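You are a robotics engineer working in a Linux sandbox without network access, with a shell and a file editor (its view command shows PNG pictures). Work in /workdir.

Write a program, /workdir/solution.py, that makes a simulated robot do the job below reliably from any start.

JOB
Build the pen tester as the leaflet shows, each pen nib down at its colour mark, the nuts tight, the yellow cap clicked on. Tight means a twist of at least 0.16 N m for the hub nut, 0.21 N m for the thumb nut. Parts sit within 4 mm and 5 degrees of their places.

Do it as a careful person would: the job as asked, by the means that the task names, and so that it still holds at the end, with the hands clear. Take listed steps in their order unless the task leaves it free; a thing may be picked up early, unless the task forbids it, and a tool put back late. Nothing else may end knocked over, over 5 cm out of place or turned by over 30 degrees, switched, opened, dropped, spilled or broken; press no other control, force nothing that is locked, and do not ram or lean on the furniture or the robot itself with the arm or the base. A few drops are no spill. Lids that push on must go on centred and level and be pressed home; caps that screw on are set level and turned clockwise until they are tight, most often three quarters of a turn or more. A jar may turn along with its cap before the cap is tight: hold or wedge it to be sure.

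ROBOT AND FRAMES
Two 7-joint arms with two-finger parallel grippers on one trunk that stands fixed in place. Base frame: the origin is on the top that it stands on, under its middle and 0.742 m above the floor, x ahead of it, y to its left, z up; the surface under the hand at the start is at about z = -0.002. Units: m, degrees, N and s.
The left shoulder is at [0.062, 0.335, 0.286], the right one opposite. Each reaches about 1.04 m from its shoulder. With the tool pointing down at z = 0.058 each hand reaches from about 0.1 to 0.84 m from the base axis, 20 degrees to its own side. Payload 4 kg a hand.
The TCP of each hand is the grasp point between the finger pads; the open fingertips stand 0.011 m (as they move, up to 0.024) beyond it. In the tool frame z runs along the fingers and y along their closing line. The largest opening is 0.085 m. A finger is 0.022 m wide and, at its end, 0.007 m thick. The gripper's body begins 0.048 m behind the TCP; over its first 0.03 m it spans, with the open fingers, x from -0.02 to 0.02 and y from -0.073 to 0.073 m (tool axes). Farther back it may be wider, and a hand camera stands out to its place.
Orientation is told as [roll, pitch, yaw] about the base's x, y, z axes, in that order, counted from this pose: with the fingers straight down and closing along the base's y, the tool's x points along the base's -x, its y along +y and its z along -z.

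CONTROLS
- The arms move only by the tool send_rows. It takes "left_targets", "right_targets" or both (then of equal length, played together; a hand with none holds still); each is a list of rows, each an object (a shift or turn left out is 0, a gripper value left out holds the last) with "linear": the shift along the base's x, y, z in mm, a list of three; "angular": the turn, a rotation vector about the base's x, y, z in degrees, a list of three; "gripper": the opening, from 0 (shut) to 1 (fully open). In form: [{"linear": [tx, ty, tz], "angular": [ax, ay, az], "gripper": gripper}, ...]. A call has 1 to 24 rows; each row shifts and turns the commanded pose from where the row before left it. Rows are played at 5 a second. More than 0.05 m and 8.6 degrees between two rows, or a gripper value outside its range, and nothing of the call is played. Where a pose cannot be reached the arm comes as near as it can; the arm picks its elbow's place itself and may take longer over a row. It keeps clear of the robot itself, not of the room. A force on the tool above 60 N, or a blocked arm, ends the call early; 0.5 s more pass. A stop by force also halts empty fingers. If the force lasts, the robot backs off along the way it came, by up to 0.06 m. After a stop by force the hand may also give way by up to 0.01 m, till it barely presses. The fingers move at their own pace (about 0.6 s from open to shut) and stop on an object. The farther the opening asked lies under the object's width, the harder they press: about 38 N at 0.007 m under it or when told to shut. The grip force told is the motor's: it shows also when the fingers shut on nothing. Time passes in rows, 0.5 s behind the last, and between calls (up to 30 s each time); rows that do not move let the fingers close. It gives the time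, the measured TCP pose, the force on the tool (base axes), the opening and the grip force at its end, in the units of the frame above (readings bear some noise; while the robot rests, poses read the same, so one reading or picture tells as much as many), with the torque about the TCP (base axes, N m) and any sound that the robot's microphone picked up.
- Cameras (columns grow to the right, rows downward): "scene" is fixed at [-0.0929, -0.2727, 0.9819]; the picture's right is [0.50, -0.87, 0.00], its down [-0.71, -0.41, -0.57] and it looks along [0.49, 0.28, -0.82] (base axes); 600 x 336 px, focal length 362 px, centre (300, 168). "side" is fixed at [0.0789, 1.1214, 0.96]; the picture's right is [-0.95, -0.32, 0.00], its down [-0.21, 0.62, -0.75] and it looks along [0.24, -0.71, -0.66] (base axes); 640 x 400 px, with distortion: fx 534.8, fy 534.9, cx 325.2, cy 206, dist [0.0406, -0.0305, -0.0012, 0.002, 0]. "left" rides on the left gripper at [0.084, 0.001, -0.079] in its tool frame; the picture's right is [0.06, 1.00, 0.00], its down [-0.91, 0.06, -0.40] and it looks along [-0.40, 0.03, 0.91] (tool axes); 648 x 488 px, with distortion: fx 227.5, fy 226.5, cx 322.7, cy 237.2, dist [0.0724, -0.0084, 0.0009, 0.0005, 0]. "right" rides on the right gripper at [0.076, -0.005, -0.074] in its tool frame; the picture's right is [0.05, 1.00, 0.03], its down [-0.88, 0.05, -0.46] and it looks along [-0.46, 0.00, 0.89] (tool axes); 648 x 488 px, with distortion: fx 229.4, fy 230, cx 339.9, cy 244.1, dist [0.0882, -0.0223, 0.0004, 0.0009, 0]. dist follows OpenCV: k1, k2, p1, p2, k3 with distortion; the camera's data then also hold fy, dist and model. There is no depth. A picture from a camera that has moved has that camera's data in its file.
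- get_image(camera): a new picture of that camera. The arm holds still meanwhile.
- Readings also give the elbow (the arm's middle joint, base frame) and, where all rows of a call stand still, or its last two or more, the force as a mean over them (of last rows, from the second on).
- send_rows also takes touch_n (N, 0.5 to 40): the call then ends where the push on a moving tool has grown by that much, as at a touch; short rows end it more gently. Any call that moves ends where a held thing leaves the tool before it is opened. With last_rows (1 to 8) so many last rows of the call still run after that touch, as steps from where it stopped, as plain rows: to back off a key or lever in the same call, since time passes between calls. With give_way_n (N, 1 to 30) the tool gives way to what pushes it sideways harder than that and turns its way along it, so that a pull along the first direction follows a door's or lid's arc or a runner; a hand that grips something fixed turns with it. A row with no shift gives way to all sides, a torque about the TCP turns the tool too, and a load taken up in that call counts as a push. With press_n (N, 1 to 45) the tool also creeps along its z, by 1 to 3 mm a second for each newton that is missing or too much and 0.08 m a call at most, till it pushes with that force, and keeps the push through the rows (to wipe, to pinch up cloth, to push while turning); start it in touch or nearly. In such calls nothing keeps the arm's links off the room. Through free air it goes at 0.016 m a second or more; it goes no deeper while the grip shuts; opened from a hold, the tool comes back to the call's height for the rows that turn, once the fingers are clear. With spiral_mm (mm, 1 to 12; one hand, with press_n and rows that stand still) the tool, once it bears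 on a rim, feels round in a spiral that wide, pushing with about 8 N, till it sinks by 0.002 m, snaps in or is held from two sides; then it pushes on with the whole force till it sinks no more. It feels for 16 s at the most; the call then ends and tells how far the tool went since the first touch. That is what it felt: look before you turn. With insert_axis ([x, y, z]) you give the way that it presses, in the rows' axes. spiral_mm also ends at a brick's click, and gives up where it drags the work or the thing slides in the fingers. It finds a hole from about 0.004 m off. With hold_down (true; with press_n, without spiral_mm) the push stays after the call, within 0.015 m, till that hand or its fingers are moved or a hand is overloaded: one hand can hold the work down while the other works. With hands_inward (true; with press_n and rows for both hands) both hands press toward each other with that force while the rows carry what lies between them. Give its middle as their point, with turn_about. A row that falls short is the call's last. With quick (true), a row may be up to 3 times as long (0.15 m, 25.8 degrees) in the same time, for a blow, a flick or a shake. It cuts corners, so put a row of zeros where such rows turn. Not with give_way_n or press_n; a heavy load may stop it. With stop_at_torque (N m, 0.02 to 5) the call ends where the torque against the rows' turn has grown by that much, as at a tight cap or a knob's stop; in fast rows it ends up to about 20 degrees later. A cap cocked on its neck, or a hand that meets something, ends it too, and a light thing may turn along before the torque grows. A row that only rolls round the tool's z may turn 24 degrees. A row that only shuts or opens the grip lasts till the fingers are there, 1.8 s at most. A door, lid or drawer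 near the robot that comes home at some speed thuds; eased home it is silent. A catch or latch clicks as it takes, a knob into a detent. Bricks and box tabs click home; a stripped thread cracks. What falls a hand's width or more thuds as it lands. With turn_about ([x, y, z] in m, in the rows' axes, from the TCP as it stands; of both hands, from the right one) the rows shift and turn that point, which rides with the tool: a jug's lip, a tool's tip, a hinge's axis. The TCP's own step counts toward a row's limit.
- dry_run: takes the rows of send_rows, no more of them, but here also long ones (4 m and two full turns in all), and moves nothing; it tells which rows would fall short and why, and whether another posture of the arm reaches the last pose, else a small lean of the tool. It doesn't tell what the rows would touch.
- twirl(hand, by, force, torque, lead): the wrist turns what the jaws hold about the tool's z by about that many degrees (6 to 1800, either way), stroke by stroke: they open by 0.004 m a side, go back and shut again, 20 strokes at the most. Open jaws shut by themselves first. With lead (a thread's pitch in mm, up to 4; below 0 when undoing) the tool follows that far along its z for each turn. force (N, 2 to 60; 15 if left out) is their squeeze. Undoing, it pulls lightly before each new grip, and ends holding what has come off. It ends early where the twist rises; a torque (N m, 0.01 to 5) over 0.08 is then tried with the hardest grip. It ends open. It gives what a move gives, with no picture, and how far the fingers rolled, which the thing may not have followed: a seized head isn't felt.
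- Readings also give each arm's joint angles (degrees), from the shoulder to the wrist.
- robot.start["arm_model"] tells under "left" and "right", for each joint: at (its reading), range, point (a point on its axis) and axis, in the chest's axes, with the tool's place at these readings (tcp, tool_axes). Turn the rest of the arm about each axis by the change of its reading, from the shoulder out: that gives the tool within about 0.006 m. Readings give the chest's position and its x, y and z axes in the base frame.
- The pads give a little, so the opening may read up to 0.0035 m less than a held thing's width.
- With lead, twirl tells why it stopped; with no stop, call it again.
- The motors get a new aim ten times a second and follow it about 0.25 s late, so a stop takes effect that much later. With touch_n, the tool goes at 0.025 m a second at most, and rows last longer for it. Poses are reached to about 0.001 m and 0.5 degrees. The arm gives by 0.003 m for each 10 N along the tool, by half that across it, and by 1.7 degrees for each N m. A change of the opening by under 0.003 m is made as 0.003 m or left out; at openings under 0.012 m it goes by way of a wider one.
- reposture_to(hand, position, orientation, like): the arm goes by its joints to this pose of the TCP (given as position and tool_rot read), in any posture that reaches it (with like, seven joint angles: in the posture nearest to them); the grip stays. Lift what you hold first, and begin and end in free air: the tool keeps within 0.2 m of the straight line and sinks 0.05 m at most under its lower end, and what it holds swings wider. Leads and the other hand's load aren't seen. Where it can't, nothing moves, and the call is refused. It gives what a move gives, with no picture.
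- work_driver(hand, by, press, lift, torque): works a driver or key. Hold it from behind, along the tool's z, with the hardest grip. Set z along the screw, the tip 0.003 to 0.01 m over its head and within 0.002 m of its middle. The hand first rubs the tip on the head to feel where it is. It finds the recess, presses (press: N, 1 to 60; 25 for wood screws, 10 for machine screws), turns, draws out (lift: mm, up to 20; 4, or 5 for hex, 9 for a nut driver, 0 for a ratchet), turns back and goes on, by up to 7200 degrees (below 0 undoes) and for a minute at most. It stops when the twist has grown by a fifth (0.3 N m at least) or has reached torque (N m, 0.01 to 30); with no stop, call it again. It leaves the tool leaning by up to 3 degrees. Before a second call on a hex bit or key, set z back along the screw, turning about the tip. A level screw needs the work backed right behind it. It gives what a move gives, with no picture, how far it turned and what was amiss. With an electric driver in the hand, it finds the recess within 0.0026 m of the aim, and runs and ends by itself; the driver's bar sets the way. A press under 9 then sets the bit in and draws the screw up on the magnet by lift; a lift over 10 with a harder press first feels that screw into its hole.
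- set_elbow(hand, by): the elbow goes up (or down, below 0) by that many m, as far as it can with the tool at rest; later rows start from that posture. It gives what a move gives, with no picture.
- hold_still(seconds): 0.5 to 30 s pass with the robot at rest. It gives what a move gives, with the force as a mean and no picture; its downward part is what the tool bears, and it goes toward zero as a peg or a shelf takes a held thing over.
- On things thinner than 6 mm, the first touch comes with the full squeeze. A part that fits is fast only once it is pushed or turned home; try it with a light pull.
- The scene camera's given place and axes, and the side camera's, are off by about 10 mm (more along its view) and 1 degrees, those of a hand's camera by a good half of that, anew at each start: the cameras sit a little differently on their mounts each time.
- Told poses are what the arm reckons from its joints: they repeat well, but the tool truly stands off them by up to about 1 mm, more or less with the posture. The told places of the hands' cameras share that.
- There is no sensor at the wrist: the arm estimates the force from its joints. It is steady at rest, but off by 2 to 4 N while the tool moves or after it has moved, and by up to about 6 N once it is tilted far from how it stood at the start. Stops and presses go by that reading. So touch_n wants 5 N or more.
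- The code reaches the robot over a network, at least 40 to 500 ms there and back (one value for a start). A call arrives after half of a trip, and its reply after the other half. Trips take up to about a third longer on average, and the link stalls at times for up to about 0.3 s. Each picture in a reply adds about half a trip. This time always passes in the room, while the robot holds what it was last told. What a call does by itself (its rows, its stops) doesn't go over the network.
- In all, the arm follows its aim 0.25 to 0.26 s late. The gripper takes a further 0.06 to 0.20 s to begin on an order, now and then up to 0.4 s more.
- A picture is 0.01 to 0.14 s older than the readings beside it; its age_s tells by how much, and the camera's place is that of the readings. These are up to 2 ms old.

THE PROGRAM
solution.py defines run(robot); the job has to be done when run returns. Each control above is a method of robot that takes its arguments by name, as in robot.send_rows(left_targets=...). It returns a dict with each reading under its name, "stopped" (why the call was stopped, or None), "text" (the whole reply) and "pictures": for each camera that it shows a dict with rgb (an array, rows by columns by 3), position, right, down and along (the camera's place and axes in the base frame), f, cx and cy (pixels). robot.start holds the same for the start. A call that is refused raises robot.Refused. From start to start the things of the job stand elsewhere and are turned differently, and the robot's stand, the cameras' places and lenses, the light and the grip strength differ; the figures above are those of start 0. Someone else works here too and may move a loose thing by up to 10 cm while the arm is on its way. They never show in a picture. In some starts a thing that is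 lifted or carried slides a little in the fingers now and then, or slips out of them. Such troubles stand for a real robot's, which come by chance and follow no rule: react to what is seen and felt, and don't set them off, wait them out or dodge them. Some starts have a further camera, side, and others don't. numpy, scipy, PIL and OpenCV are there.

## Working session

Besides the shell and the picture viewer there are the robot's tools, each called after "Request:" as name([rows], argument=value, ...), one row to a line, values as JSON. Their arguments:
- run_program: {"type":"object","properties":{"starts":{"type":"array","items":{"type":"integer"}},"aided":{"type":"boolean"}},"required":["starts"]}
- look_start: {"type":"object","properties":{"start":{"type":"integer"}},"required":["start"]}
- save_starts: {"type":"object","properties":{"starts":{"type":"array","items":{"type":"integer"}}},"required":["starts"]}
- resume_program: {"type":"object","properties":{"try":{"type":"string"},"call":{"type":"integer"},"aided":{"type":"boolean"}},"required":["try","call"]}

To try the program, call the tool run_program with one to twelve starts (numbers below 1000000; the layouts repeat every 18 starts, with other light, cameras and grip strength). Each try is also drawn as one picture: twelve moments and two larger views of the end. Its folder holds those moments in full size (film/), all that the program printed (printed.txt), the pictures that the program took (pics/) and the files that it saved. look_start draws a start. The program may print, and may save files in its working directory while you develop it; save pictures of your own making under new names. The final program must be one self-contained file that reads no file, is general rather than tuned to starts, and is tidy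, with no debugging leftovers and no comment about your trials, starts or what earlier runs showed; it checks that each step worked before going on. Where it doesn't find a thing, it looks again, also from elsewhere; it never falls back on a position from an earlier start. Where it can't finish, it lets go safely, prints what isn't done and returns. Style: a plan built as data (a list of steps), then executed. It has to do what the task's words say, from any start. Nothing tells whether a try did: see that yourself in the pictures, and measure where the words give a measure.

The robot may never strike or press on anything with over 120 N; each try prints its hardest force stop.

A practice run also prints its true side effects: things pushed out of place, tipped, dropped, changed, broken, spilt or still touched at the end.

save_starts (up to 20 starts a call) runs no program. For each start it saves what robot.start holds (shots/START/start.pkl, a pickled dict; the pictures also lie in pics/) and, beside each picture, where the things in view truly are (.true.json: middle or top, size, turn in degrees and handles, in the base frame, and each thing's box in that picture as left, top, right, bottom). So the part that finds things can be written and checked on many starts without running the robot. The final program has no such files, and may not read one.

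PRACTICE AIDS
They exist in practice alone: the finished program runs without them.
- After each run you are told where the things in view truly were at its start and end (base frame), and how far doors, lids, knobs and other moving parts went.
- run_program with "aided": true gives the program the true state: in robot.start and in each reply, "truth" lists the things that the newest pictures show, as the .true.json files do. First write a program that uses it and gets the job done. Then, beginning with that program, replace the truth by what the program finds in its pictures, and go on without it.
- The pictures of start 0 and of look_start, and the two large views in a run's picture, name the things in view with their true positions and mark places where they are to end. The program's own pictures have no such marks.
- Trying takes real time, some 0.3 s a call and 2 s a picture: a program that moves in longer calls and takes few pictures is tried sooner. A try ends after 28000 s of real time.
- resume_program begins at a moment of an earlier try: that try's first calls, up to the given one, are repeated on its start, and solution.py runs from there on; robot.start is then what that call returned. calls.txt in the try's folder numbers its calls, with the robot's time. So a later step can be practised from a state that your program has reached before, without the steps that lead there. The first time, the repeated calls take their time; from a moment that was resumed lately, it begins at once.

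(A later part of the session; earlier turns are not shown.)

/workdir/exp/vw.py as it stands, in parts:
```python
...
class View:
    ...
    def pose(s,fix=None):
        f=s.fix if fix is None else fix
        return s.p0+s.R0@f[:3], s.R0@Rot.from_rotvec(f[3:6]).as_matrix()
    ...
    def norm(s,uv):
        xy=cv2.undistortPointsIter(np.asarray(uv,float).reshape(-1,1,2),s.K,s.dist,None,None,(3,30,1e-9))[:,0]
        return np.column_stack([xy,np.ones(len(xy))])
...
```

View /workdir/view/a.png

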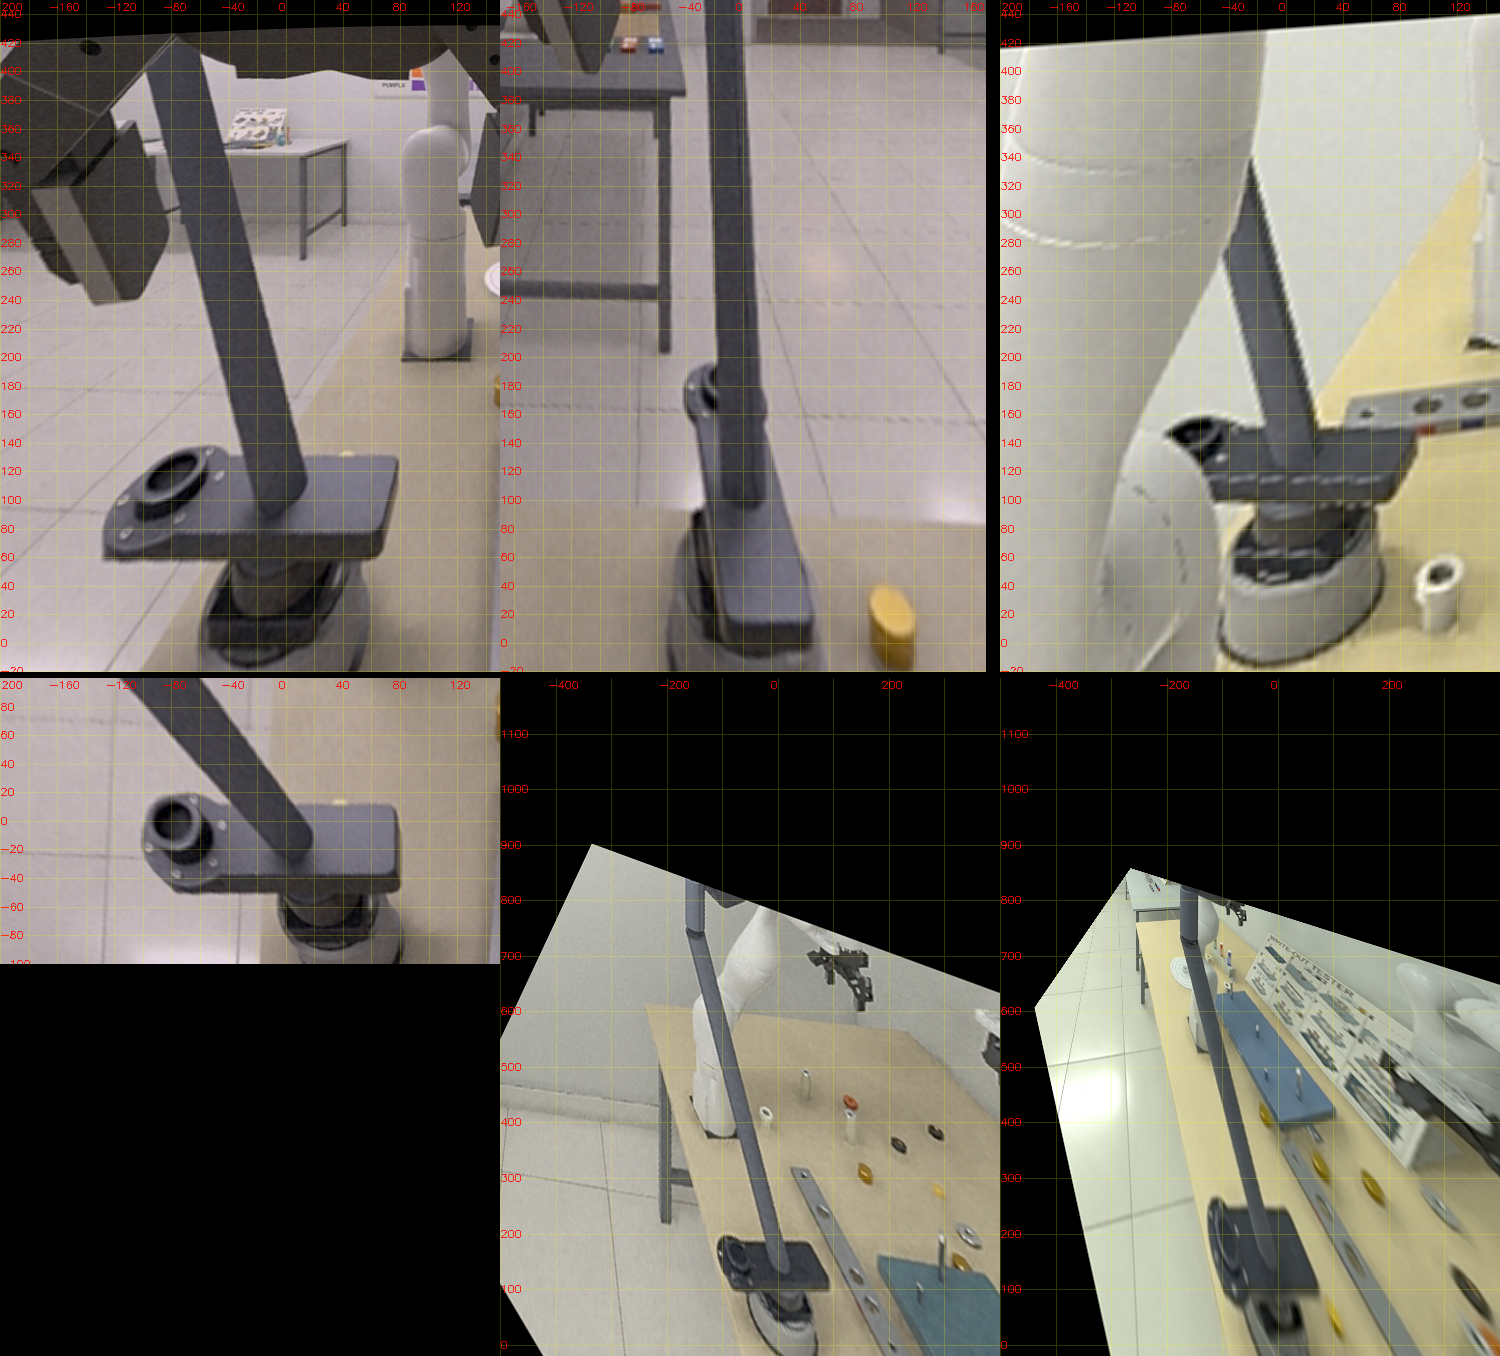

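View /workdir/view/b.png

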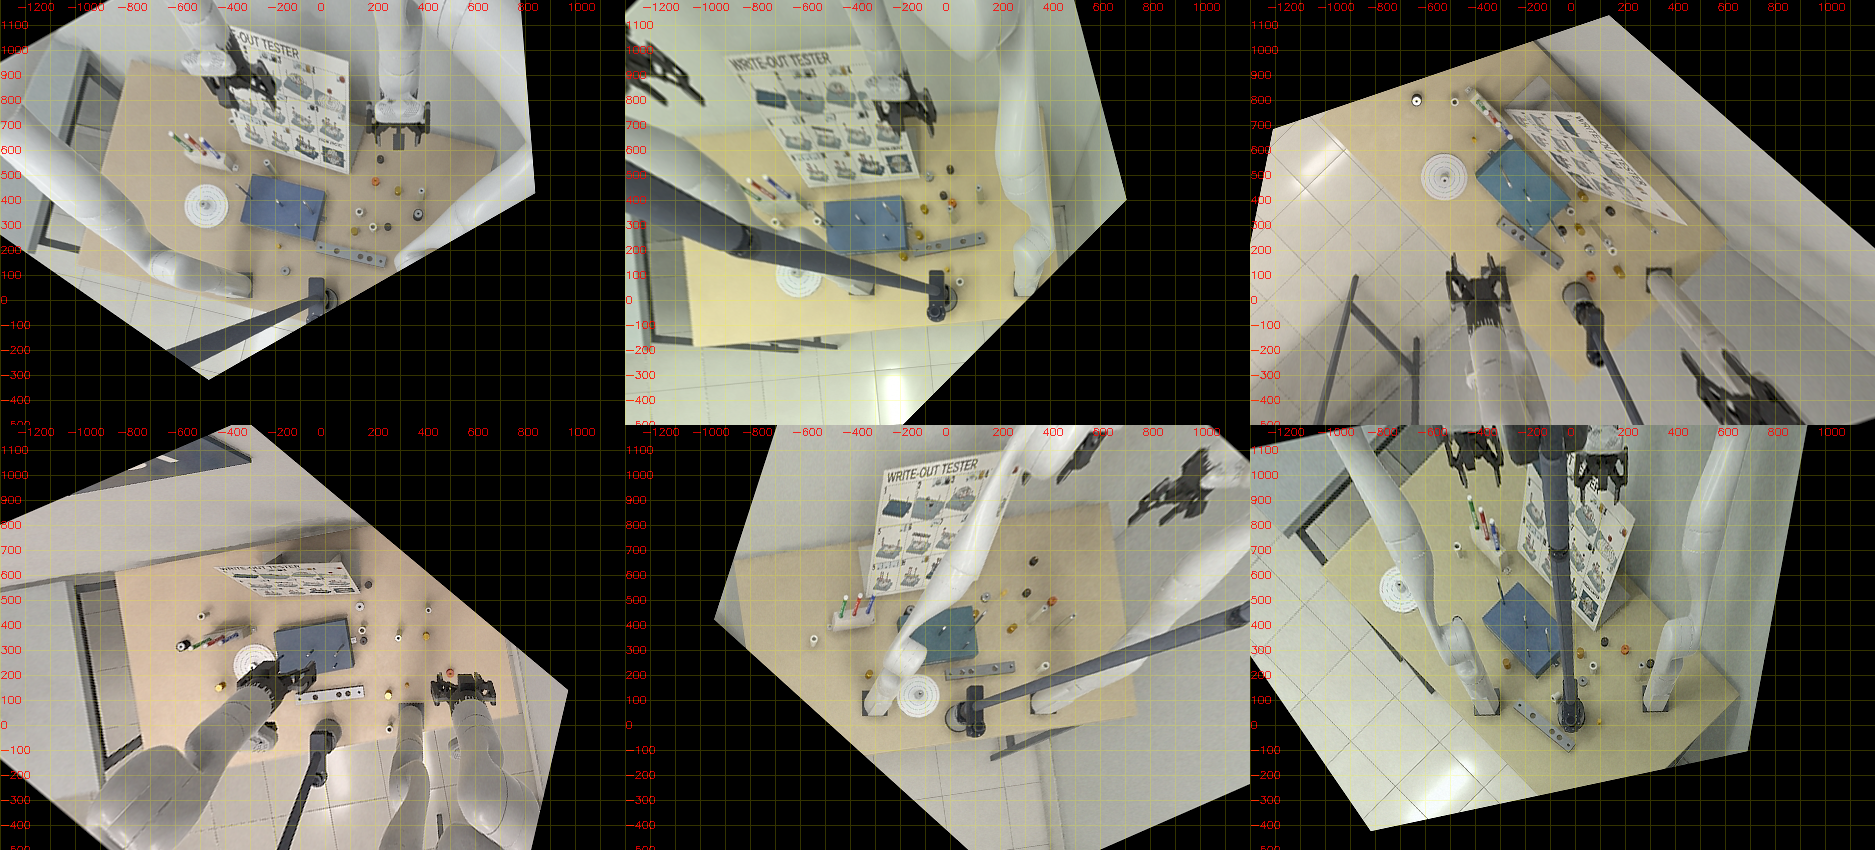

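```bash
cd /workdir; cat > src/10_geometry.py <<'E'
# ---------------------------------------------------------------------------
# Geometry. A pose is [x, y, z, yaw, tilt]: the TCP's place, the hand's turn
# about the vertical and its lean about the closing line (camera up if > 0).
# ---------------------------------------------------------------------------

def unit(v):
    return v / np.maximum(np.linalg.norm(v, axis=-1, keepdims=True), 1e-12)


def wrap(degrees):
    return (degrees + 180.0) % 360.0 - 180.0


def heading(degrees):
    a = np.radians(degrees)
    return np.stack([np.cos(a), np.sin(a), np.zeros_like(a)], -1)


def bearing(v):
    return np.degrees(np.arctan2(v[..., 1], v[..., 0]))


def turned(yaw, tilt=0.0):
    return Rotation.from_euler("ZY", [yaw, tilt], degrees=True).as_matrix()


def tool_axes(poses):
    ahead, tilt = heading(poses[..., 3]), np.radians(poses[..., 4:5])
    return np.stack([np.sin(tilt) * UP - np.cos(tilt) * ahead, heading(poses[..., 3] + 90),
                     -np.cos(tilt) * UP - np.sin(tilt) * ahead], -1)


def pose_for(point, in_tool, yaw, tilt=0.0):
    """The pose(s) that bring a point of the tool frame to a point of the room."""
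    yaw, tilt = np.broadcast_arrays(np.asarray(yaw, float), np.asarray(tilt, float))
    poses = np.stack([0 * yaw, 0 * yaw, 0 * yaw, yaw, tilt], -1)
    poses[..., :3] = point - np.einsum("...ij,...j->...i", tool_axes(poses), in_tool)
    return poses


def shifted(poses, by):
    poses = np.array(poses, float)
    poses[..., :3] += by
    return poses


def backed(poses, by):
    """The pose(s) drawn back along the fingers."""
    return shifted(poses, -by * tool_axes(poses)[..., 2])


def tip_depth(opening):
    """How far the fingertips stand beyond the TCP at this opening."""
    return 0.0245 - KNUCKLE + math.sqrt(KNUCKLE ** 2 - (opening / 2 - 0.0055) ** 2)


def posture(hand, poses):
    """Elbow-up joint angles, elbow and wrist places, and degrees left to the joints' ends."""
    axes = tool_axes(poses)
    wrist = poses[..., :3] - WRIST_TO_TCP * axes[..., 2]
    reach = wrist - SHOULDER[hand]
    cosine = ((reach ** 2).sum(-1) - UPPER_ARM ** 2 - FOREARM ** 2) / (2 * UPPER_ARM * FOREARM)
    q4 = np.arccos(np.clip(cosine, -1, 1))
    q2 = (np.arctan2(np.hypot(reach[..., 0], reach[..., 1]), reach[..., 2])
          - np.arctan2(FOREARM * np.sin(q4), UPPER_ARM + FOREARM * np.cos(q4)))
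    out, across = heading(bearing(reach)), heading(bearing(reach) + 90)
    elbow = SHOULDER[hand] + UPPER_ARM * (np.sin(q2)[..., None] * out + np.cos(q2)[..., None] * UP)
    along = unit(wrist - elbow)
    m = np.stack([np.cross(across, along), across, along], -2) @ axes
    flip = np.where(m[..., 0, 2] < 0, -1.0, 1.0)
    q5 = -SIDE[hand] * np.arctan2(flip * m[..., 1, 2], flip * m[..., 0, 2])
    q6 = flip * np.arccos(np.clip(m[..., 2, 2], -1, 1))
    q7 = SIDE[hand] * np.arctan2(-flip * m[..., 2, 1], flip * m[..., 2, 0])
    q1 = -SIDE[hand] * np.radians(bearing(reach))
    q = np.degrees(np.stack([q1, q2, 0 * q2, q4, q5, q6, q7], -1))
    return q, elbow, wrist, np.minimum(q - JOINT_LOW, JOINT_HIGH - q).min(-1)


def hand_balls(opening):
    """Balls [x, y, z, radius] in the tool frame that fill the gripper, its camera and the wrist."""
    inner, tip = opening / 2, tip_depth(opening)
    half = [(x, inner + 0.0035, tip - 0.0035, 0.0037) for x in (-0.008, -0.003, 0.003, 0.008)]
    half += [(x, inner + 0.0063, tip - back, 0.0066)
             for x in (-0.0055, 0.0055) for back in (0.011, 0.020, 0.029, 0.038)]
    for x in (-0.006, 0.006):
        half += [(x, inner + 0.021, tip - 0.050, 0.011), (1.7 * x, inner + 0.004, tip - 0.052, 0.010)]
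    half += [(0, inner / 2 + 0.040, tip - 0.072, 0.015), (0, 0.056, tip - 0.093, 0.016),
             (0, 0.018, -0.069, 0.021), (-0.044, 0.008, -0.097, 0.017), (0.060, 0.028, -0.152, 0.023)]
    middle = [(0, 0, -back, 0.042) for back in (0.12, 0.16, 0.20, 0.25)]
    middle += [(0, 0, -0.305, 0.056), (0.081, 0, -0.099, 0.026), (0.055, 0, -0.116, 0.012)]
    return np.array(half + [(x, -y, z, r) for x, y, z, r in half] + middle)


def arm_balls(hand, poses, balls):
    """Centres (pose, ball, 3) and radii of the tool's balls and of the arm's links."""
    poses = np.atleast_2d(poses)
    _, elbow, wrist, _ = posture(hand, poses)
    share = np.linspace(0, 0.8, 5)[:, None]
    centres = [poses[:, None, :3] + balls[:, :3] @ tool_axes(poses).transpose(0, 2, 1)]
    centres += [elbow[:, None] + share * (end - elbow)[:, None] for end in (wrist, SHOULDER[hand])]
    return np.concatenate(centres, 1), np.concatenate([balls[:, 3], np.full(10, 0.058)])


class Solid:
    """A box whose upright edges are rounded by `radius`; with no width it is a cylinder."""

    def __init__(self, centre, half, radius=0.0, axes=None):
        self.centre, self.half, self.radius = np.array(centre, float), np.array(half, float), radius
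        self.axes = np.eye(3) if axes is None else axes

    @classmethod
    def rod(cls, a, b, radius):
        a, b = np.array(a, float), np.array(b, float)
        axes = turned(bearing(b - a), math.degrees(math.acos(np.clip(unit(b - a)[2], -1, 1))))
        return cls((a + b) / 2, (0, 0, np.linalg.norm(b - a) / 2), radius, axes)

    def distance(self, points):
        q = np.abs((points - self.centre) @ self.axes) - self.half
        side = (np.hypot(np.maximum(q[..., 0], 0), np.maximum(q[..., 1], 0))
                + np.minimum(np.maximum(q[..., 0], q[..., 1]), 0) - self.radius)
        return (np.hypot(np.maximum(side, 0), np.maximum(q[..., 2], 0))
                + np.minimum(np.maximum(side, q[..., 2]), 0))

    def corners(self, margin=0.0):
        round_about = heading(np.arange(11.25, 360, 22.5))
        ring = np.sign(round_about) * self.half + round_about * (self.radius + margin)
        lift = UP * (self.half[2] + margin)
        return self.centre + np.concatenate([ring - lift, ring + lift]) @ self.axes.T


def clearance(centres, radii, solids, far=0.08):
    """The least gap between each row of balls and the solids, `far` at the most."""
    gap = np.full(centres.shape[:-2], far)
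    flat = centres.reshape(-1, *centres.shape[-2:])
    middle = flat.mean(0)
    spread = np.linalg.norm(flat - middle, axis=-1).max(0) + radii
    for solid in solids:
        near = solid.distance(middle) - spread < far
        if near.any():
            gap = np.minimum(gap, (solid.distance(centres[..., near, :]) - radii[near]).min(-1))
    return gap


def stand_solids():
    """The robot's own fixed parts: the mast and the two arms' feet."""
    solids = [Solid.rod((0, 0, -0.01), (0, 0, 0.05), 0.054), Solid.rod((0, 0, 0.05), (0, 0, 0.09), 0.046),
              Solid((-0.02, 0, 0.103), (0.087, 0.025, 0.019), 0.006),
              Solid.rod((0, 0, 0.1), (-0.15, 0, 0.73), 0.02), Solid.rod((-0.13, 0, 0.73), (-0.13, 0, 1.1), 0.09)]
    for x, y, z in SHOULDER.values():
        solids += [Solid.rod((x, y, 0), (x, y, z + 0.05), 0.052), Solid((x, y, 0), (0.053, 0.053, 0.004)),
                   Solid((x - 0.04, y, 0.06), (0.025, 0.03, 0.06))]
    return solids


E
cat > src/00_head.py <<'E'
"""Build the write-out pen tester with a two-armed robot."""
import itertools
import math
from collections import namedtuple

import cv2
import numpy as np
from scipy.optimize import least_squares
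from scipy.spatial.transform import Rotation

UP = np.array([0.0, 0.0, 1.0])

# The robot (m, degrees).
SIDE = {"left": 1.0, "right": -1.0}
SHOULDER = {hand: np.array([0.06, 0.33 * side, 0.2856]) for hand, side in SIDE.items()}
UPPER_ARM, FOREARM, WRIST_TO_TCP, KNUCKLE = 0.4208, 0.3143, 0.3095, 0.0571
JOINT_LOW = np.array([-165, -120, -90, 22, -88, -112, -168])
JOINT_HIGH = np.array([165, 120, 90, 143, 88, 114, 168])
FULL_OPENING = 0.085


E
cat src/00_head.py src/10_geometry.py > /tmp/g.py; cat >> /tmp/g.py <<'E'
import pickle
np.set_printoptions(suppress=True,precision=4,linewidth=200)
s=pickle.load(open('/workdir/shots/0/start.pkl','rb'))
def fk(h,q):
    m=s['arm_model'][h]; p=np.array(m['tcp']); R=np.array(m['tool_axes']).T
    for i in range(6,-1,-1):
        T=Rotation.from_rotvec(np.array(m['axis'][i])*(q[i]-m['at'][i]),degrees=True).as_matrix()
        p=T@(p-m['point'][i])+m['point'][i]; R=T@R
    return p+[0,0,0.2856],R
for h in SIDE:
    for P in ([0.4,0.1,0.2,70,0],[0.4,0.1,0.2,-70,25],[0.3,-0.1,0.05,160,-30],[0.06+0.25,0.33*SIDE[h],0.02,120,0],[0.06+0.3,0.33*SIDE[h],0.02,120,0],[0.06+0.7,0.33*SIDE[h],0.02,120,0]):
        P=np.array(P,float); q,e,w,m=posture(h,P); p,R=fk(h,q)
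        print(h,q.round(),m.round(),p-P[:3],np.abs(R-tool_axes(P)).max().round(3))
print([round(tip_depth(w),4) for w in (0,0.015,0.03,0.04,0.05,0.085)])
E
python3 /tmp/g.py
```

```text
left [ 34.  20.   0. 102.  -0.  57.  76.] 41.0 [-0.0007 -0.0011  0.    ] 0.0
left [  43.   36.    0.   82.  -11.   85. -156.] 12.0 [-0.0824 -0.0899  0.0001] 0.315
left [ 51.  59.   0.  66.  15.  81. -25.] 33.0 [0.1251 0.0999 0.    ] 0.407
left [ -0.  32.   0. 143.  -0.   5.  60.] -0.0 [ 0.     -0.0013  0.    ] 0.0
left [ -0.  34.   0. 134.  -0.  12.  60.] 9.0 [ 0.0001 -0.0013  0.    ] 0.0
left [-0. 71.  0. 35. -0. 73. 60.] 13.0 [ 0.0001 -0.0012  0.0001] 0.0
right [  52.   37.    0.   74.    0.   69. -162.] 6.0 [-0.0009  0.0008 -0.0001] 0.0
right [39. 32.  0. 89. 30. 54. 88.] 54.0 [ 0.1538 -0.1929 -0.0002] 0.844
right [ 25.  42.   0. 111.  26.  52. -24.] 32.0 [ 0.0901 -0.1966 -0.0002] 0.75
right [  0.  32.   0. 143.   0.   5. -60.] -0.0 [ 0.0001  0.0013 -0.0002] 0.0
right [  0.  34.   0. 134.   0.  12. -60.] 9.0 [ 0.0001  0.0013 -0.0002] 0.0
right [  0.  71.   0.  35.   0.  73. -60.] 13.0 [ 0.      0.0014 -0.    ] 0.0
[0.0242, 0.0245, 0.0237, 0.0226, 0.0211, 0.0109]
```

```bash
cd /workdir; sed -i 's/q5 = -SIDE\[hand\]/q5 = SIDE[hand]/' src/10_geometry.py
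cat > src/30_arm.py <<'E'
# ---------------------------------------------------------------------------
# Moving one arm
# ---------------------------------------------------------------------------

class Setback(Exception):
    """An action did not work; the step may be tried again."""


def straight(a, b, step=0.015, turn=6.0):
    """Poses on the straight way from a (left out) to b."""
    way = np.array(b, float) - a
    way[3] = wrap(way[3])
    count = max(1, math.ceil(max(np.linalg.norm(way[:3]) / step, np.linalg.norm(way[3:]) / turn)))
    return a + np.linspace(0, 1, count + 1)[1:, None] * way


def to_polar(hand, pose):
    """A pose as seen from the shoulder: bearing, radius, height, the wrist's twist and tilt."""
    out = pose[:3] - SHOULDER[hand]
    twist = wrap(pose[3] - bearing(out) - 180)
    joint = -SIDE[hand] * posture(hand, pose)[0][6]
    return np.array([bearing(out), np.hypot(*out[:2]), pose[2], joint + wrap(twist - joint), pose[4]])


def from_polar(hand, polar):
    poses = np.array(polar, float)
    poses[..., 3] = wrap(poses[..., 3] + poses[..., 0] + 180)
    poses[..., :2] = (SHOULDER[hand] + poses[..., 1:2] * heading(poses[..., 0]))[..., :2]
    return poses


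def swing(hand, stops):
    """Poses through the given polar stops, close enough together to be played as rows."""
    poses = []
    for a, b in itertools.pairwise(np.array(stops, float)):
        way = b - a
        length = math.hypot(math.radians(way[0]) * max(a[1], b[1]), way[1], way[2])
        turn = max(math.hypot(way[0] + way[3], way[4]), abs(way[0]), abs(way[3]) / 1.5)
        count = max(1, math.ceil(max(length / 0.035, turn / 8.0)))
        poses.append(from_polar(hand, a + np.linspace(0, 1, count + 1)[1:, None] * way))
    return np.concatenate(poses)


def find_route(hand, start, goal, balls, solids):
    """The lowest of some plain routes that keeps well clear of the solids, or None."""
    def gaps(poses):
        return clearance(*arm_balls(hand, poses, balls), solids)

    a, b = to_polar(hand, start), to_polar(hand, goal)
    ends = np.array([start, goal])
    end_gaps, end_slack = gaps(ends), min(0.0, posture(hand, ends)[3].min())
    best, best_spare = None, -0.6 * TRAVEL_GAP
    for height in [0.0, *np.arange(max(a[2], b[2]), 0.47, 0.035)]:
        up, over = (np.array([*p[:2], max(p[2], height), *p[3:]]) for p in (a, b))
        vias = [[], [[*up[:3], *over[3:]]], [[*over[:3], *up[3:]]]]
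        for radius in (0.3, 0.42, 0.22):
            vias.append([[up[0], radius, up[2], up[3], 0], [over[0], radius, over[2], over[3], 0]])
        for radius in (0.3, 0.42):
            middle = (up[0] + over[0]) / 3
            vias.append([[middle, radius, *up[2:]], [middle, radius, *over[2:]]])
        for via in vias:
            poses = swing(hand, [a, up, *via, over, b])
            if posture(hand, poses)[3].min() < end_slack - 1.0:
                continue
            away = np.linalg.norm((poses[:, None] - ends)[..., :3], axis=-1)
            wanted = np.minimum(TRAVEL_GAP, (0.8 * end_gaps + 0.1 * away).min(1))
            found = gaps(poses)
            spare = (found - wanted).min()
            if spare >= 0:
                return poses
            if spare > best_spare + 0.001 and (found > np.minimum(0.4 * wanted, wanted - 0.002)).all():
                best, best_spare = poses, spare
    return best


class Arm:
    """One arm with its gripper and camera. `pose` is where it was last told to be."""

    def __init__(self, robot, hand):
        self.robot, self.hand, self.reply = robot, hand, robot.start
        self.camera_fix = np.zeros(6)
        self.load = np.zeros((0, 4))
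        self.resync()

    def read(self, name):
        return np.array(self.reply[f"{self.hand}_{name}"], float)

    @property
    def position(self):
        return self.read("position")

    @property
    def axes(self):
        return Rotation.from_euler("xyz", self.read("tool_rot"), degrees=True).as_matrix() @ TOOL_DOWN

    @property
    def opening(self):
        return float(self.read("grip_width"))

    def balls(self):
        return np.concatenate([hand_balls(self.opening), self.load])

    def resync(self):
        """Take the measured pose for the commanded one, as after a call that stopped by itself."""
        _, tilt, yaw = self.read("tool_rot")
        self.pose, self.aim_axes = np.array([*self.position, yaw, tilt]), self.axes

    def call(self, name, **arguments):
        try:
            self.reply = getattr(self.robot, name)(**arguments)
        except self.robot.Refused as refusal:
            raise Setback(f"{name} was refused: {refusal}") from None
        return self.reply

    def send(self, rows, **options):
        return self.call("send_rows", **{f"{self.hand}_targets": rows}, **options)

    def rows_to(self, poses):
        places = np.concatenate([self.pose[None, :3], poses[:, :3]])
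        axes = np.concatenate([self.aim_axes[None], tool_axes(poses)])
        turns = Rotation.from_matrix(axes[1:] @ axes[:-1].transpose(0, 2, 1)).as_rotvec(degrees=True)
        return [{"linear": (1000 * shift).round(3).tolist(), "angular": turn.round(4).tolist()}
                for shift, turn in zip(np.diff(places, axis=0), turns)]

    def play(self, poses, opening=None, **options):
        """Go through the poses. False if the arm was stopped or fell short."""
        for first in range(0, len(poses), 24):
            part = poses[first:first + 24]
            rows = self.rows_to(part)
            if opening is not None and first == 0:
                rows[0]["gripper"] = min(1.0, opening / FULL_OPENING)
            stopped = self.send(rows, **options)["stopped"]
            self.pose, self.aim_axes = part[-1].copy(), tool_axes(part[-1])
            if stopped or np.linalg.norm(self.position - self.pose[:3]) > 0.006:
                self.resync()
                return False
        return True

    def line(self, pose, step=0.015, **options):
        return self.play(straight(self.pose, pose, step), **options)

    def spin(self, degrees):
        """Turn the upright hand on the spot."""
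        count = math.ceil(abs(degrees) / 15)
        return self.play(self.pose + np.linspace(0, degrees, count + 1)[1:, None] * np.eye(5)[3])

    def set_opening(self, opening):
        self.send([{"gripper": min(1.0, opening / FULL_OPENING)}])

    def reposture(self, pose):
        """Go to a pose in free air by the joints, ending with the elbow up."""
        self.call("reposture_to", hand=self.hand, position=pose[:3].tolist(),
                  orientation=[0.0, float(pose[4]), float(wrap(pose[3]))],
                  like=posture(self.hand, pose)[0].tolist())
        self.resync()

    def travel(self, goal, solids):
        route = find_route(self.hand, self.pose, goal, self.balls(), solids)
        if route is None:
            raise Setback("no clear way for the arm")
        if not self.play(route):
            raise Setback("the arm was stopped on its way")

    def picture(self):
        return View(self.robot.get_image(camera=self.hand)["pictures"][self.hand], self)


E
cat >> src/00_head.py <<'E'
TOOL_DOWN = np.diag([-1.0, 1.0, -1.0])
TRAVEL_GAP = 0.025


E
cat > src/dev.py <<'E'


# ----- development harness (not part of the final program) -----
import pickle, time, traceback, zlib
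np.set_printoptions(suppress=True, precision=4, linewidth=220)
class Recorder:
    def __init__(s, robot):
        s.robot=robot; s.start=robot.start; s.Refused=robot.Refused; s.log=[('start',{},robot.start)]; s.truth=robot.start.get('truth'); s.n=0; s.t=0
    def __getattr__(s,name):
        if name.startswith('__'): raise AttributeError(name)
        def f(**k):
            s.n+=1
            try: r=getattr(s.robot,name)(**k)
            except s.Refused as e:
                s.log.append((name,k,str(e))); print(f'  #{s.n} {name} REFUSED {e}'); raise
            s.log.append((name,k,r))
            if name=='get_image': s.truth=r.get('truth'); print(f'  #{s.n} pic {k["camera"]}')
            elif name=='dry_run': print(f'  #{s.n} dry {r["text"][:200]}')
            else:
                h=k.get('hand') or ('left' if 'left_targets' in k else 'right'); s.t=r['t']
                rows=k.get(h+'_targets',[])
                d=np.sum([x.get('linear',[0,0,0]) for x in rows],0) if rows else ''
                o={a:b for a,b in k.items() if not a.endswith('targets') and a not in('hand','like','position','orientation')}
                g=[round(x['gripper']*85,1) for x in rows if 'gripper' in x][:1]
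                extra=[l for l in r['text'].split('\n') if not l.startswith(('t:','left','right','chest'))]
                print(f"  #{s.n} t{r['t']} {h[0]} {name if name!='send_rows' else len(rows)} {np.round(d,1) if rows else ''} {g or ''} {o or ''} -> {r[h+'_position']} {r[h+'_tool_rot']} F{r[h+'_wrist_force']} M{r[h+'_moment'][2]} w{r[h+'_grip_width']} g{r[h+'_finger_force']} q{np.round(r[h+'_joint angles']).astype(int).tolist()} {extra or ''}")
            return r
        return f
_run=run
def run(robot):
    global REC
    REC=Recorder(robot); t=time.time(); c=time.process_time()
    try: _run(REC)
    except Exception: print(traceback.format_exc())
    finally:
        pickle.dump(REC.log,open('log.pkl','wb')); print('.'*3000+'\nreal',round(time.time()-t),'cpu',round(time.process_time()-c))
E
cat > exp/e1.py <<'E'
def View(p,a): return p
def run(robot):
    A={h:Arm(robot,h) for h in SIDE}
    for h,a in A.items():
        P=to_polar(h,a.pose); s=np.sign(P[3])
        a.reposture(from_polar(h,[P[0],np.clip(P[1],0.3,0.42),0.36,s*150,0]))
        a.line(np.array([*a.pose[:4],0]))
        a.picture()
        for i in range(4):
            a.spin(-s*75); a.picture()
    a=A['left'];h='left'
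    if abs(robot.start['left_position'][0]-0.3442)>1e-3: return
    A['right'].travel(from_polar('right',[-10,0.25,0.38,0,0]),[])
    for P in ([40,0.3,0.3,0,0],[-30,0.55,0.3,90,0],[60,0.5,0.25,-90,0],[-40,0.3,0.25,120,0],[-40,0.5,0.25,-120,0],[0,0.28,0.2,-120,25],[0,0.3,0.38,0,0],[50,0.3,0.38,0,0],[50,0.55,0.2,0,0],[-45,0.55,0.3,0,0],[-45,0.28,0.36,0,0],[40,0.28,0.36,0,0]):
        g=from_polar(h,P); a.travel(g,[])
        q,e,_,_=posture(h,g); print(q.round(),e-a.read('elbow'))
    a.call('set_elbow',hand=h,by=0.1); print(q.round(),e-a.read('elbow'))
    g=from_polar(h,[40,0.5,0.3,0,0]); a.travel(g,[]);q,e,_,_=posture(h,g); print(q.round(),e-a.read('elbow'))
    a.call('set_elbow',hand=h,by=0.1); print(q.round(),e-a.read('elbow'))
    a.reposture(g)
E
cat src/00_head.py src/10_geometry.py src/30_arm.py exp/e1.py src/dev.py > solution.py
```

```text
(no output)
```

Request:
run_program(starts=[3,9,16,17], aided=true)

```text
start 3: the program ran to its end; ended at 98 s after 43 calls; force stops 0; side effects: none; picture: runs/005_start3/film.png
truly, at the start (base frame, m): drive wheel middle [0.324, 0.025, 0.01], turned -153.0 degrees; thrust bearing middle [0.39, -0.021, 0.003], turned -128.0 degrees; test plate middle [0.229, 0.521, 0.009], turned 43.0 degrees; pillar middle [0.448, 0.015, 0.037], turned 69.0 degrees; pillar middle [0.288, 0.063, 0.037], turned 157.0 degrees; pen bridge middle [0.168, 0.008, 0.003], turned -94.0 degrees; guide bush middle [0.497, 0.674, 0.015], turned -78.0 degrees; test pen middle [0.458, 0.57, 0.076], turned -92.0 degrees; pen weight middle [0.163, 0.213, 0.009], turned 79.0 degrees; guide bush middle [0.306, 0.804, 0.015], turned -106.0 degrees; test pen middle [0.455, 0.511, 0.076], turned -92.0 degrees; pen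 weight middle [-0.002, 0.104, 0.009], turned 150.0 degrees; guide bush middle [0.306, -0.228, 0.015], turned 48.0 degrees; test pen middle [0.46, 0.629, 0.076], turned -92.0 degrees; pen weight middle [0.055, 0.6, 0.009], turned 101.0 degrees; shaft cap middle [0.476, 0.191, 0.005], turned 130.0 degrees
truly, at the end (base frame, m): drive wheel middle [0.324, 0.025, 0.01], turned -153.0 degrees; thrust bearing middle [0.39, -0.021, 0.003], turned -128.0 degrees; test plate middle [0.229, 0.521, 0.009], turned 43.0 degrees; pillar middle [0.448, 0.015, 0.037], turned 69.0 degrees; pillar middle [0.288, 0.063, 0.037], turned 157.0 degrees; pen bridge middle [0.168, 0.008, 0.003], turned -94.0 degrees; guide bush middle [0.497, 0.674, 0.015], turned -78.0 degrees; test pen middle [0.458, 0.57, 0.076], turned -92.0 degrees; pen weight middle [0.163, 0.213, 0.009], turned 79.0 degrees; guide bush middle [0.306, 0.804, 0.015], turned -106.0 degrees; test pen middle [0.455, 0.511, 0.076], turned -92.0 degrees; pen weight middle [-0.002, 0.104, 0.009], turned 150.0 degrees; guide bush middle [0.306, -0.228, 0.015], turned 48.0 degrees; test pen middle [0.46, 0.629, 0.076], turned -92.0 degrees; pen weight middle [0.055, 0.6, 0.009], turned 101.0 degrees; shaft cap middle [0.476, 0.191, 0.005], turned 130.0 degrees
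................................................................................................................................................................................................................................................................................................................................................................................................................................................................................................................................................................................................................................................................................................................................................................................................................................................................................................................................................................................................................................................................................................................................................................................................................................................................................................................................................................................................................................................................................................................................................................................................................................................................................................................................................................................................................................................................................................................................................................................................................................................................................................................................................................................................................................................................................................................................................................................................................................................................................................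.....................................................................................
real 49 cpu 0

start 9: the program ran to its end; ended at 25 s after 22 calls; force stops 0; side effects: none; picture: runs/005_start9/film.png
truly, at the start (base frame, m): drive wheel middle [0.797, 0.64, 0.01], turned 153.0 degrees; thrust bearing middle [0.19, -0.053, 0.003], turned 109.0 degrees; test plate middle [0.482, 0.53, 0.009], turned -16.0 degrees; pillar middle [0.295, -0.064, 0.036], turned 121.0 degrees; pillar middle [0.336, -0.239, 0.036], turned -125.0 degrees; pen bridge middle [0.219, 0.186, 0.003], turned -126.0 degrees; guide bush middle [0.37, 0.042, 0.015], turned -19.0 degrees; test pen middle [0.765, 0.362, 0.074], turned -136.0 degrees; pen weight middle [0.41, -0.021, 0.009], turned -76.0 degrees; guide bush middle [0.217, -0.121, 0.015], turned -147.0 degrees; test pen middle [0.724, 0.322, 0.074], turned -136.0 degrees; pen weight middle [0.28, -0.008, 0.009], turned 169.0 degrees; guide bush middle [0.797, 0.491, 0.015], turned -84.0 degrees; test pen middle [0.807, 0.403, 0.074], turned -136.0 degrees; pen weight middle [0.109, -0.165, 0.009], turned 161.0 degrees; shaft cap middle [0.633, 0.41, 0.005], turned 136.0 degrees
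truly, at the end (base frame, m): drive wheel middle [0.797, 0.64, 0.01], turned 153.0 degrees; thrust bearing middle [0.19, -0.053, 0.003], turned 109.0 degrees; test plate middle [0.482, 0.53, 0.009], turned -16.0 degrees; pillar middle [0.295, -0.064, 0.036], turned 121.0 degrees; pillar middle [0.336, -0.239, 0.036], turned -125.0 degrees; pen bridge middle [0.219, 0.186, 0.003], turned -126.0 degrees; guide bush middle [0.37, 0.042, 0.015], turned -19.0 degrees; test pen middle [0.765, 0.362, 0.074], turned -136.0 degrees; pen weight middle [0.41, -0.021, 0.009], turned -76.0 degrees; guide bush middle [0.217, -0.121, 0.015], turned -147.0 degrees; test pen middle [0.724, 0.322, 0.074], turned -136.0 degrees; pen weight middle [0.28, -0.008, 0.009], turned 169.0 degrees; guide bush middle [0.797, 0.491, 0.015], turned -84.0 degrees; test pen middle [0.807, 0.403, 0.074], turned -136.0 degrees; pen weight middle [0.109, -0.165, 0.009], turned 161.0 degrees; shaft cap middle [0.633, 0.41, 0.005], turned 136.0 degrees
...................................................................................................................................................................................................................................................................................................................................................................................................................................................................................................................................................................................................................................................................................................................................................................................................................................................................................................................................................................................................................................................................................................................................................................................................................................................................................................................................................................................................................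..................................................................................................................................................................................................................................................................................................................................................................................................................................................................................................................................................................................................................................................................................................................................................................................................................................................................................................................................................................................................................................................................................................................................................................
real 17 cpu 0

start 16: the program ran to its end; ended at 25 s after 22 calls; force stops 0; side effects: none; picture: runs/005_start16/film.png
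truly, at the start (base frame, m): drive wheel middle [0.359, 0.431, 0.006], turned 51.0 degrees; thrust bearing middle [0.135, -0.048, -0.001], turned -10.0 degrees; test plate middle [0.504, 0.65, 0.005], turned 104.0 degrees; pillar middle [0.145, -0.266, 0.03], turned 141.0 degrees; pillar middle [0.334, 0.0, 0.03], turned 13.0 degrees; pen bridge middle [-0.034, 0.107, -0.001], turned 50.0 degrees; guide bush middle [0.073, 0.057, 0.006], turned -125.0 degrees; test pen middle [0.635, 0.296, 0.065], turned -137.0 degrees; pen weight middle [0.24, -0.041, 0.005], turned 163.0 degrees; guide bush middle [0.631, 0.419, 0.01], turned 108.0 degrees; test pen middle [0.595, 0.259, 0.065], turned -137.0 degrees; pen weight middle [0.702, 0.279, 0.005], turned 149.0 degrees; guide bush middle [0.176, -0.089, 0.01], turned -150.0 degrees; test pen middle [0.674, 0.333, 0.065], turned -137.0 degrees; pen weight middle [0.204, 0.248, 0.005], turned 55.0 degrees; shaft cap middle [-0.024, -0.109, 0.001], turned 75.0 degrees
truly, at the end (base frame, m): drive wheel middle [0.359, 0.431, 0.006], turned 51.0 degrees; thrust bearing middle [0.135, -0.048, -0.001], turned -10.0 degrees; test plate middle [0.504, 0.65, 0.005], turned 104.0 degrees; pillar middle [0.145, -0.266, 0.03], turned 141.0 degrees; pillar middle [0.334, 0.0, 0.03], turned 13.0 degrees; pen bridge middle [-0.034, 0.107, -0.001], turned 50.0 degrees; guide bush middle [0.073, 0.057, 0.006], turned -125.0 degrees; test pen middle [0.635, 0.296, 0.065], turned -137.0 degrees; pen weight middle [0.24, -0.041, 0.005], turned 163.0 degrees; guide bush middle [0.631, 0.419, 0.01], turned 108.0 degrees; test pen middle [0.595, 0.259, 0.065], turned -137.0 degrees; pen weight middle [0.702, 0.279, 0.005], turned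 149.0 degrees; guide bush middle [0.176, -0.089, 0.01], turned -150.0 degrees; test pen middle [0.674, 0.333, 0.065], turned -137.0 degrees; pen weight middle [0.204, 0.248, 0.005], turned 55.0 degrees; shaft cap middle [-0.024, -0.109, 0.001], turned 75.0 degrees
......................................................................................................................................................................................................................................................................................................................................................................................................................................................................................................................................................................................................................................................................................................................................................................................................................................................................................................................................................................................................................................................................................................................................................................................................................................................................................................................................................................................................................................................................................................................................................................................................................................................................................................................................................................................................................................................................................................................................................................................................................................................................................................................................................................................................................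...............................................................................................................................................................................................................................................................................................................................................................
real 17 cpu 0

start 17: the program ran to its end; ended at 22 s after 22 calls; force stops 0; side effects: none; picture: runs/005_start17/film.png
truly, at the start (base frame, m): drive wheel middle [0.523, -0.32, 0.005], turned 169.0 degrees; thrust bearing middle [0.555, -0.75, -0.003], turned -165.0 degrees; test plate middle [0.261, 0.138, 0.004], turned -162.0 degrees; pillar middle [0.535, -0.579, 0.031], turned 167.0 degrees; pillar middle [0.369, -0.806, 0.031], turned -45.0 degrees; pen bridge middle [0.19, -0.681, -0.003], turned -124.0 degrees; guide bush middle [0.202, -0.158, 0.009], turned 91.0 degrees; test pen middle [0.417, 0.082, 0.069], turned -78.0 degrees; pen weight middle [0.128, 0.012, 0.004], turned -71.0 degrees; guide bush middle [0.175, -0.32, 0.009], turned 64.0 degrees; test pen middle [0.43, 0.025, 0.069], turned -78.0 degrees; pen weight middle [0.416, -0.666, 0.004], turned 20.0 degrees; guide bush middle [0.496, -0.157, 0.009], turned -153.0 degrees; test pen middle [0.404, 0.139, 0.069], turned -78.0 degrees; pen weight middle [0.156, -0.406, 0.004], turned -61.0 degrees; shaft cap middle [0.207, -0.239, -0.001], turned -95.0 degrees
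truly, at the end (base frame, m): drive wheel middle [0.523, -0.32, 0.005], turned 169.0 degrees; thrust bearing middle [0.555, -0.75, -0.003], turned -165.0 degrees; test plate middle [0.261, 0.138, 0.004], turned -162.0 degrees; pillar middle [0.535, -0.579, 0.031], turned 167.0 degrees; pillar middle [0.369, -0.806, 0.031], turned -45.0 degrees; pen bridge middle [0.19, -0.681, -0.003], turned -124.0 degrees; guide bush middle [0.202, -0.158, 0.009], turned 91.0 degrees; test pen middle [0.417, 0.082, 0.069], turned -78.0 degrees; pen weight middle [0.128, 0.012, 0.004], turned -71.0 degrees; guide bush middle [0.175, -0.32, 0.009], turned 64.0 degrees; test pen middle [0.43, 0.025, 0.069], turned -78.0 degrees; pen weight middle [0.416, -0.666, 0.004], turned 20.0 degrees; guide bush middle [0.496, -0.157, 0.009], turned -153.0 degrees; test pen middle [0.404, 0.139, 0.069], turned -78.0 degrees; pen weight middle [0.156, -0.406, 0.004], turned -61.0 degrees; shaft cap middle [0.207, -0.239, -0.001], turned -95.0 degrees
..............................................................................................................................................................................................................................................................................................................................................................................................................................................................................................................................................................................................................................................................................................................................................................................................................................................................................................................................................................................................................................................................................................................................................................................................................................................................................................................................................................................................................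.......................................................................................................................................................................................................................................................................................................................................................................................................................................................................................................................................................................................................................................................................................................................................................................................................................................................................................................................................................................................................................................................................................................................................................................
real 15 cpu 0
```

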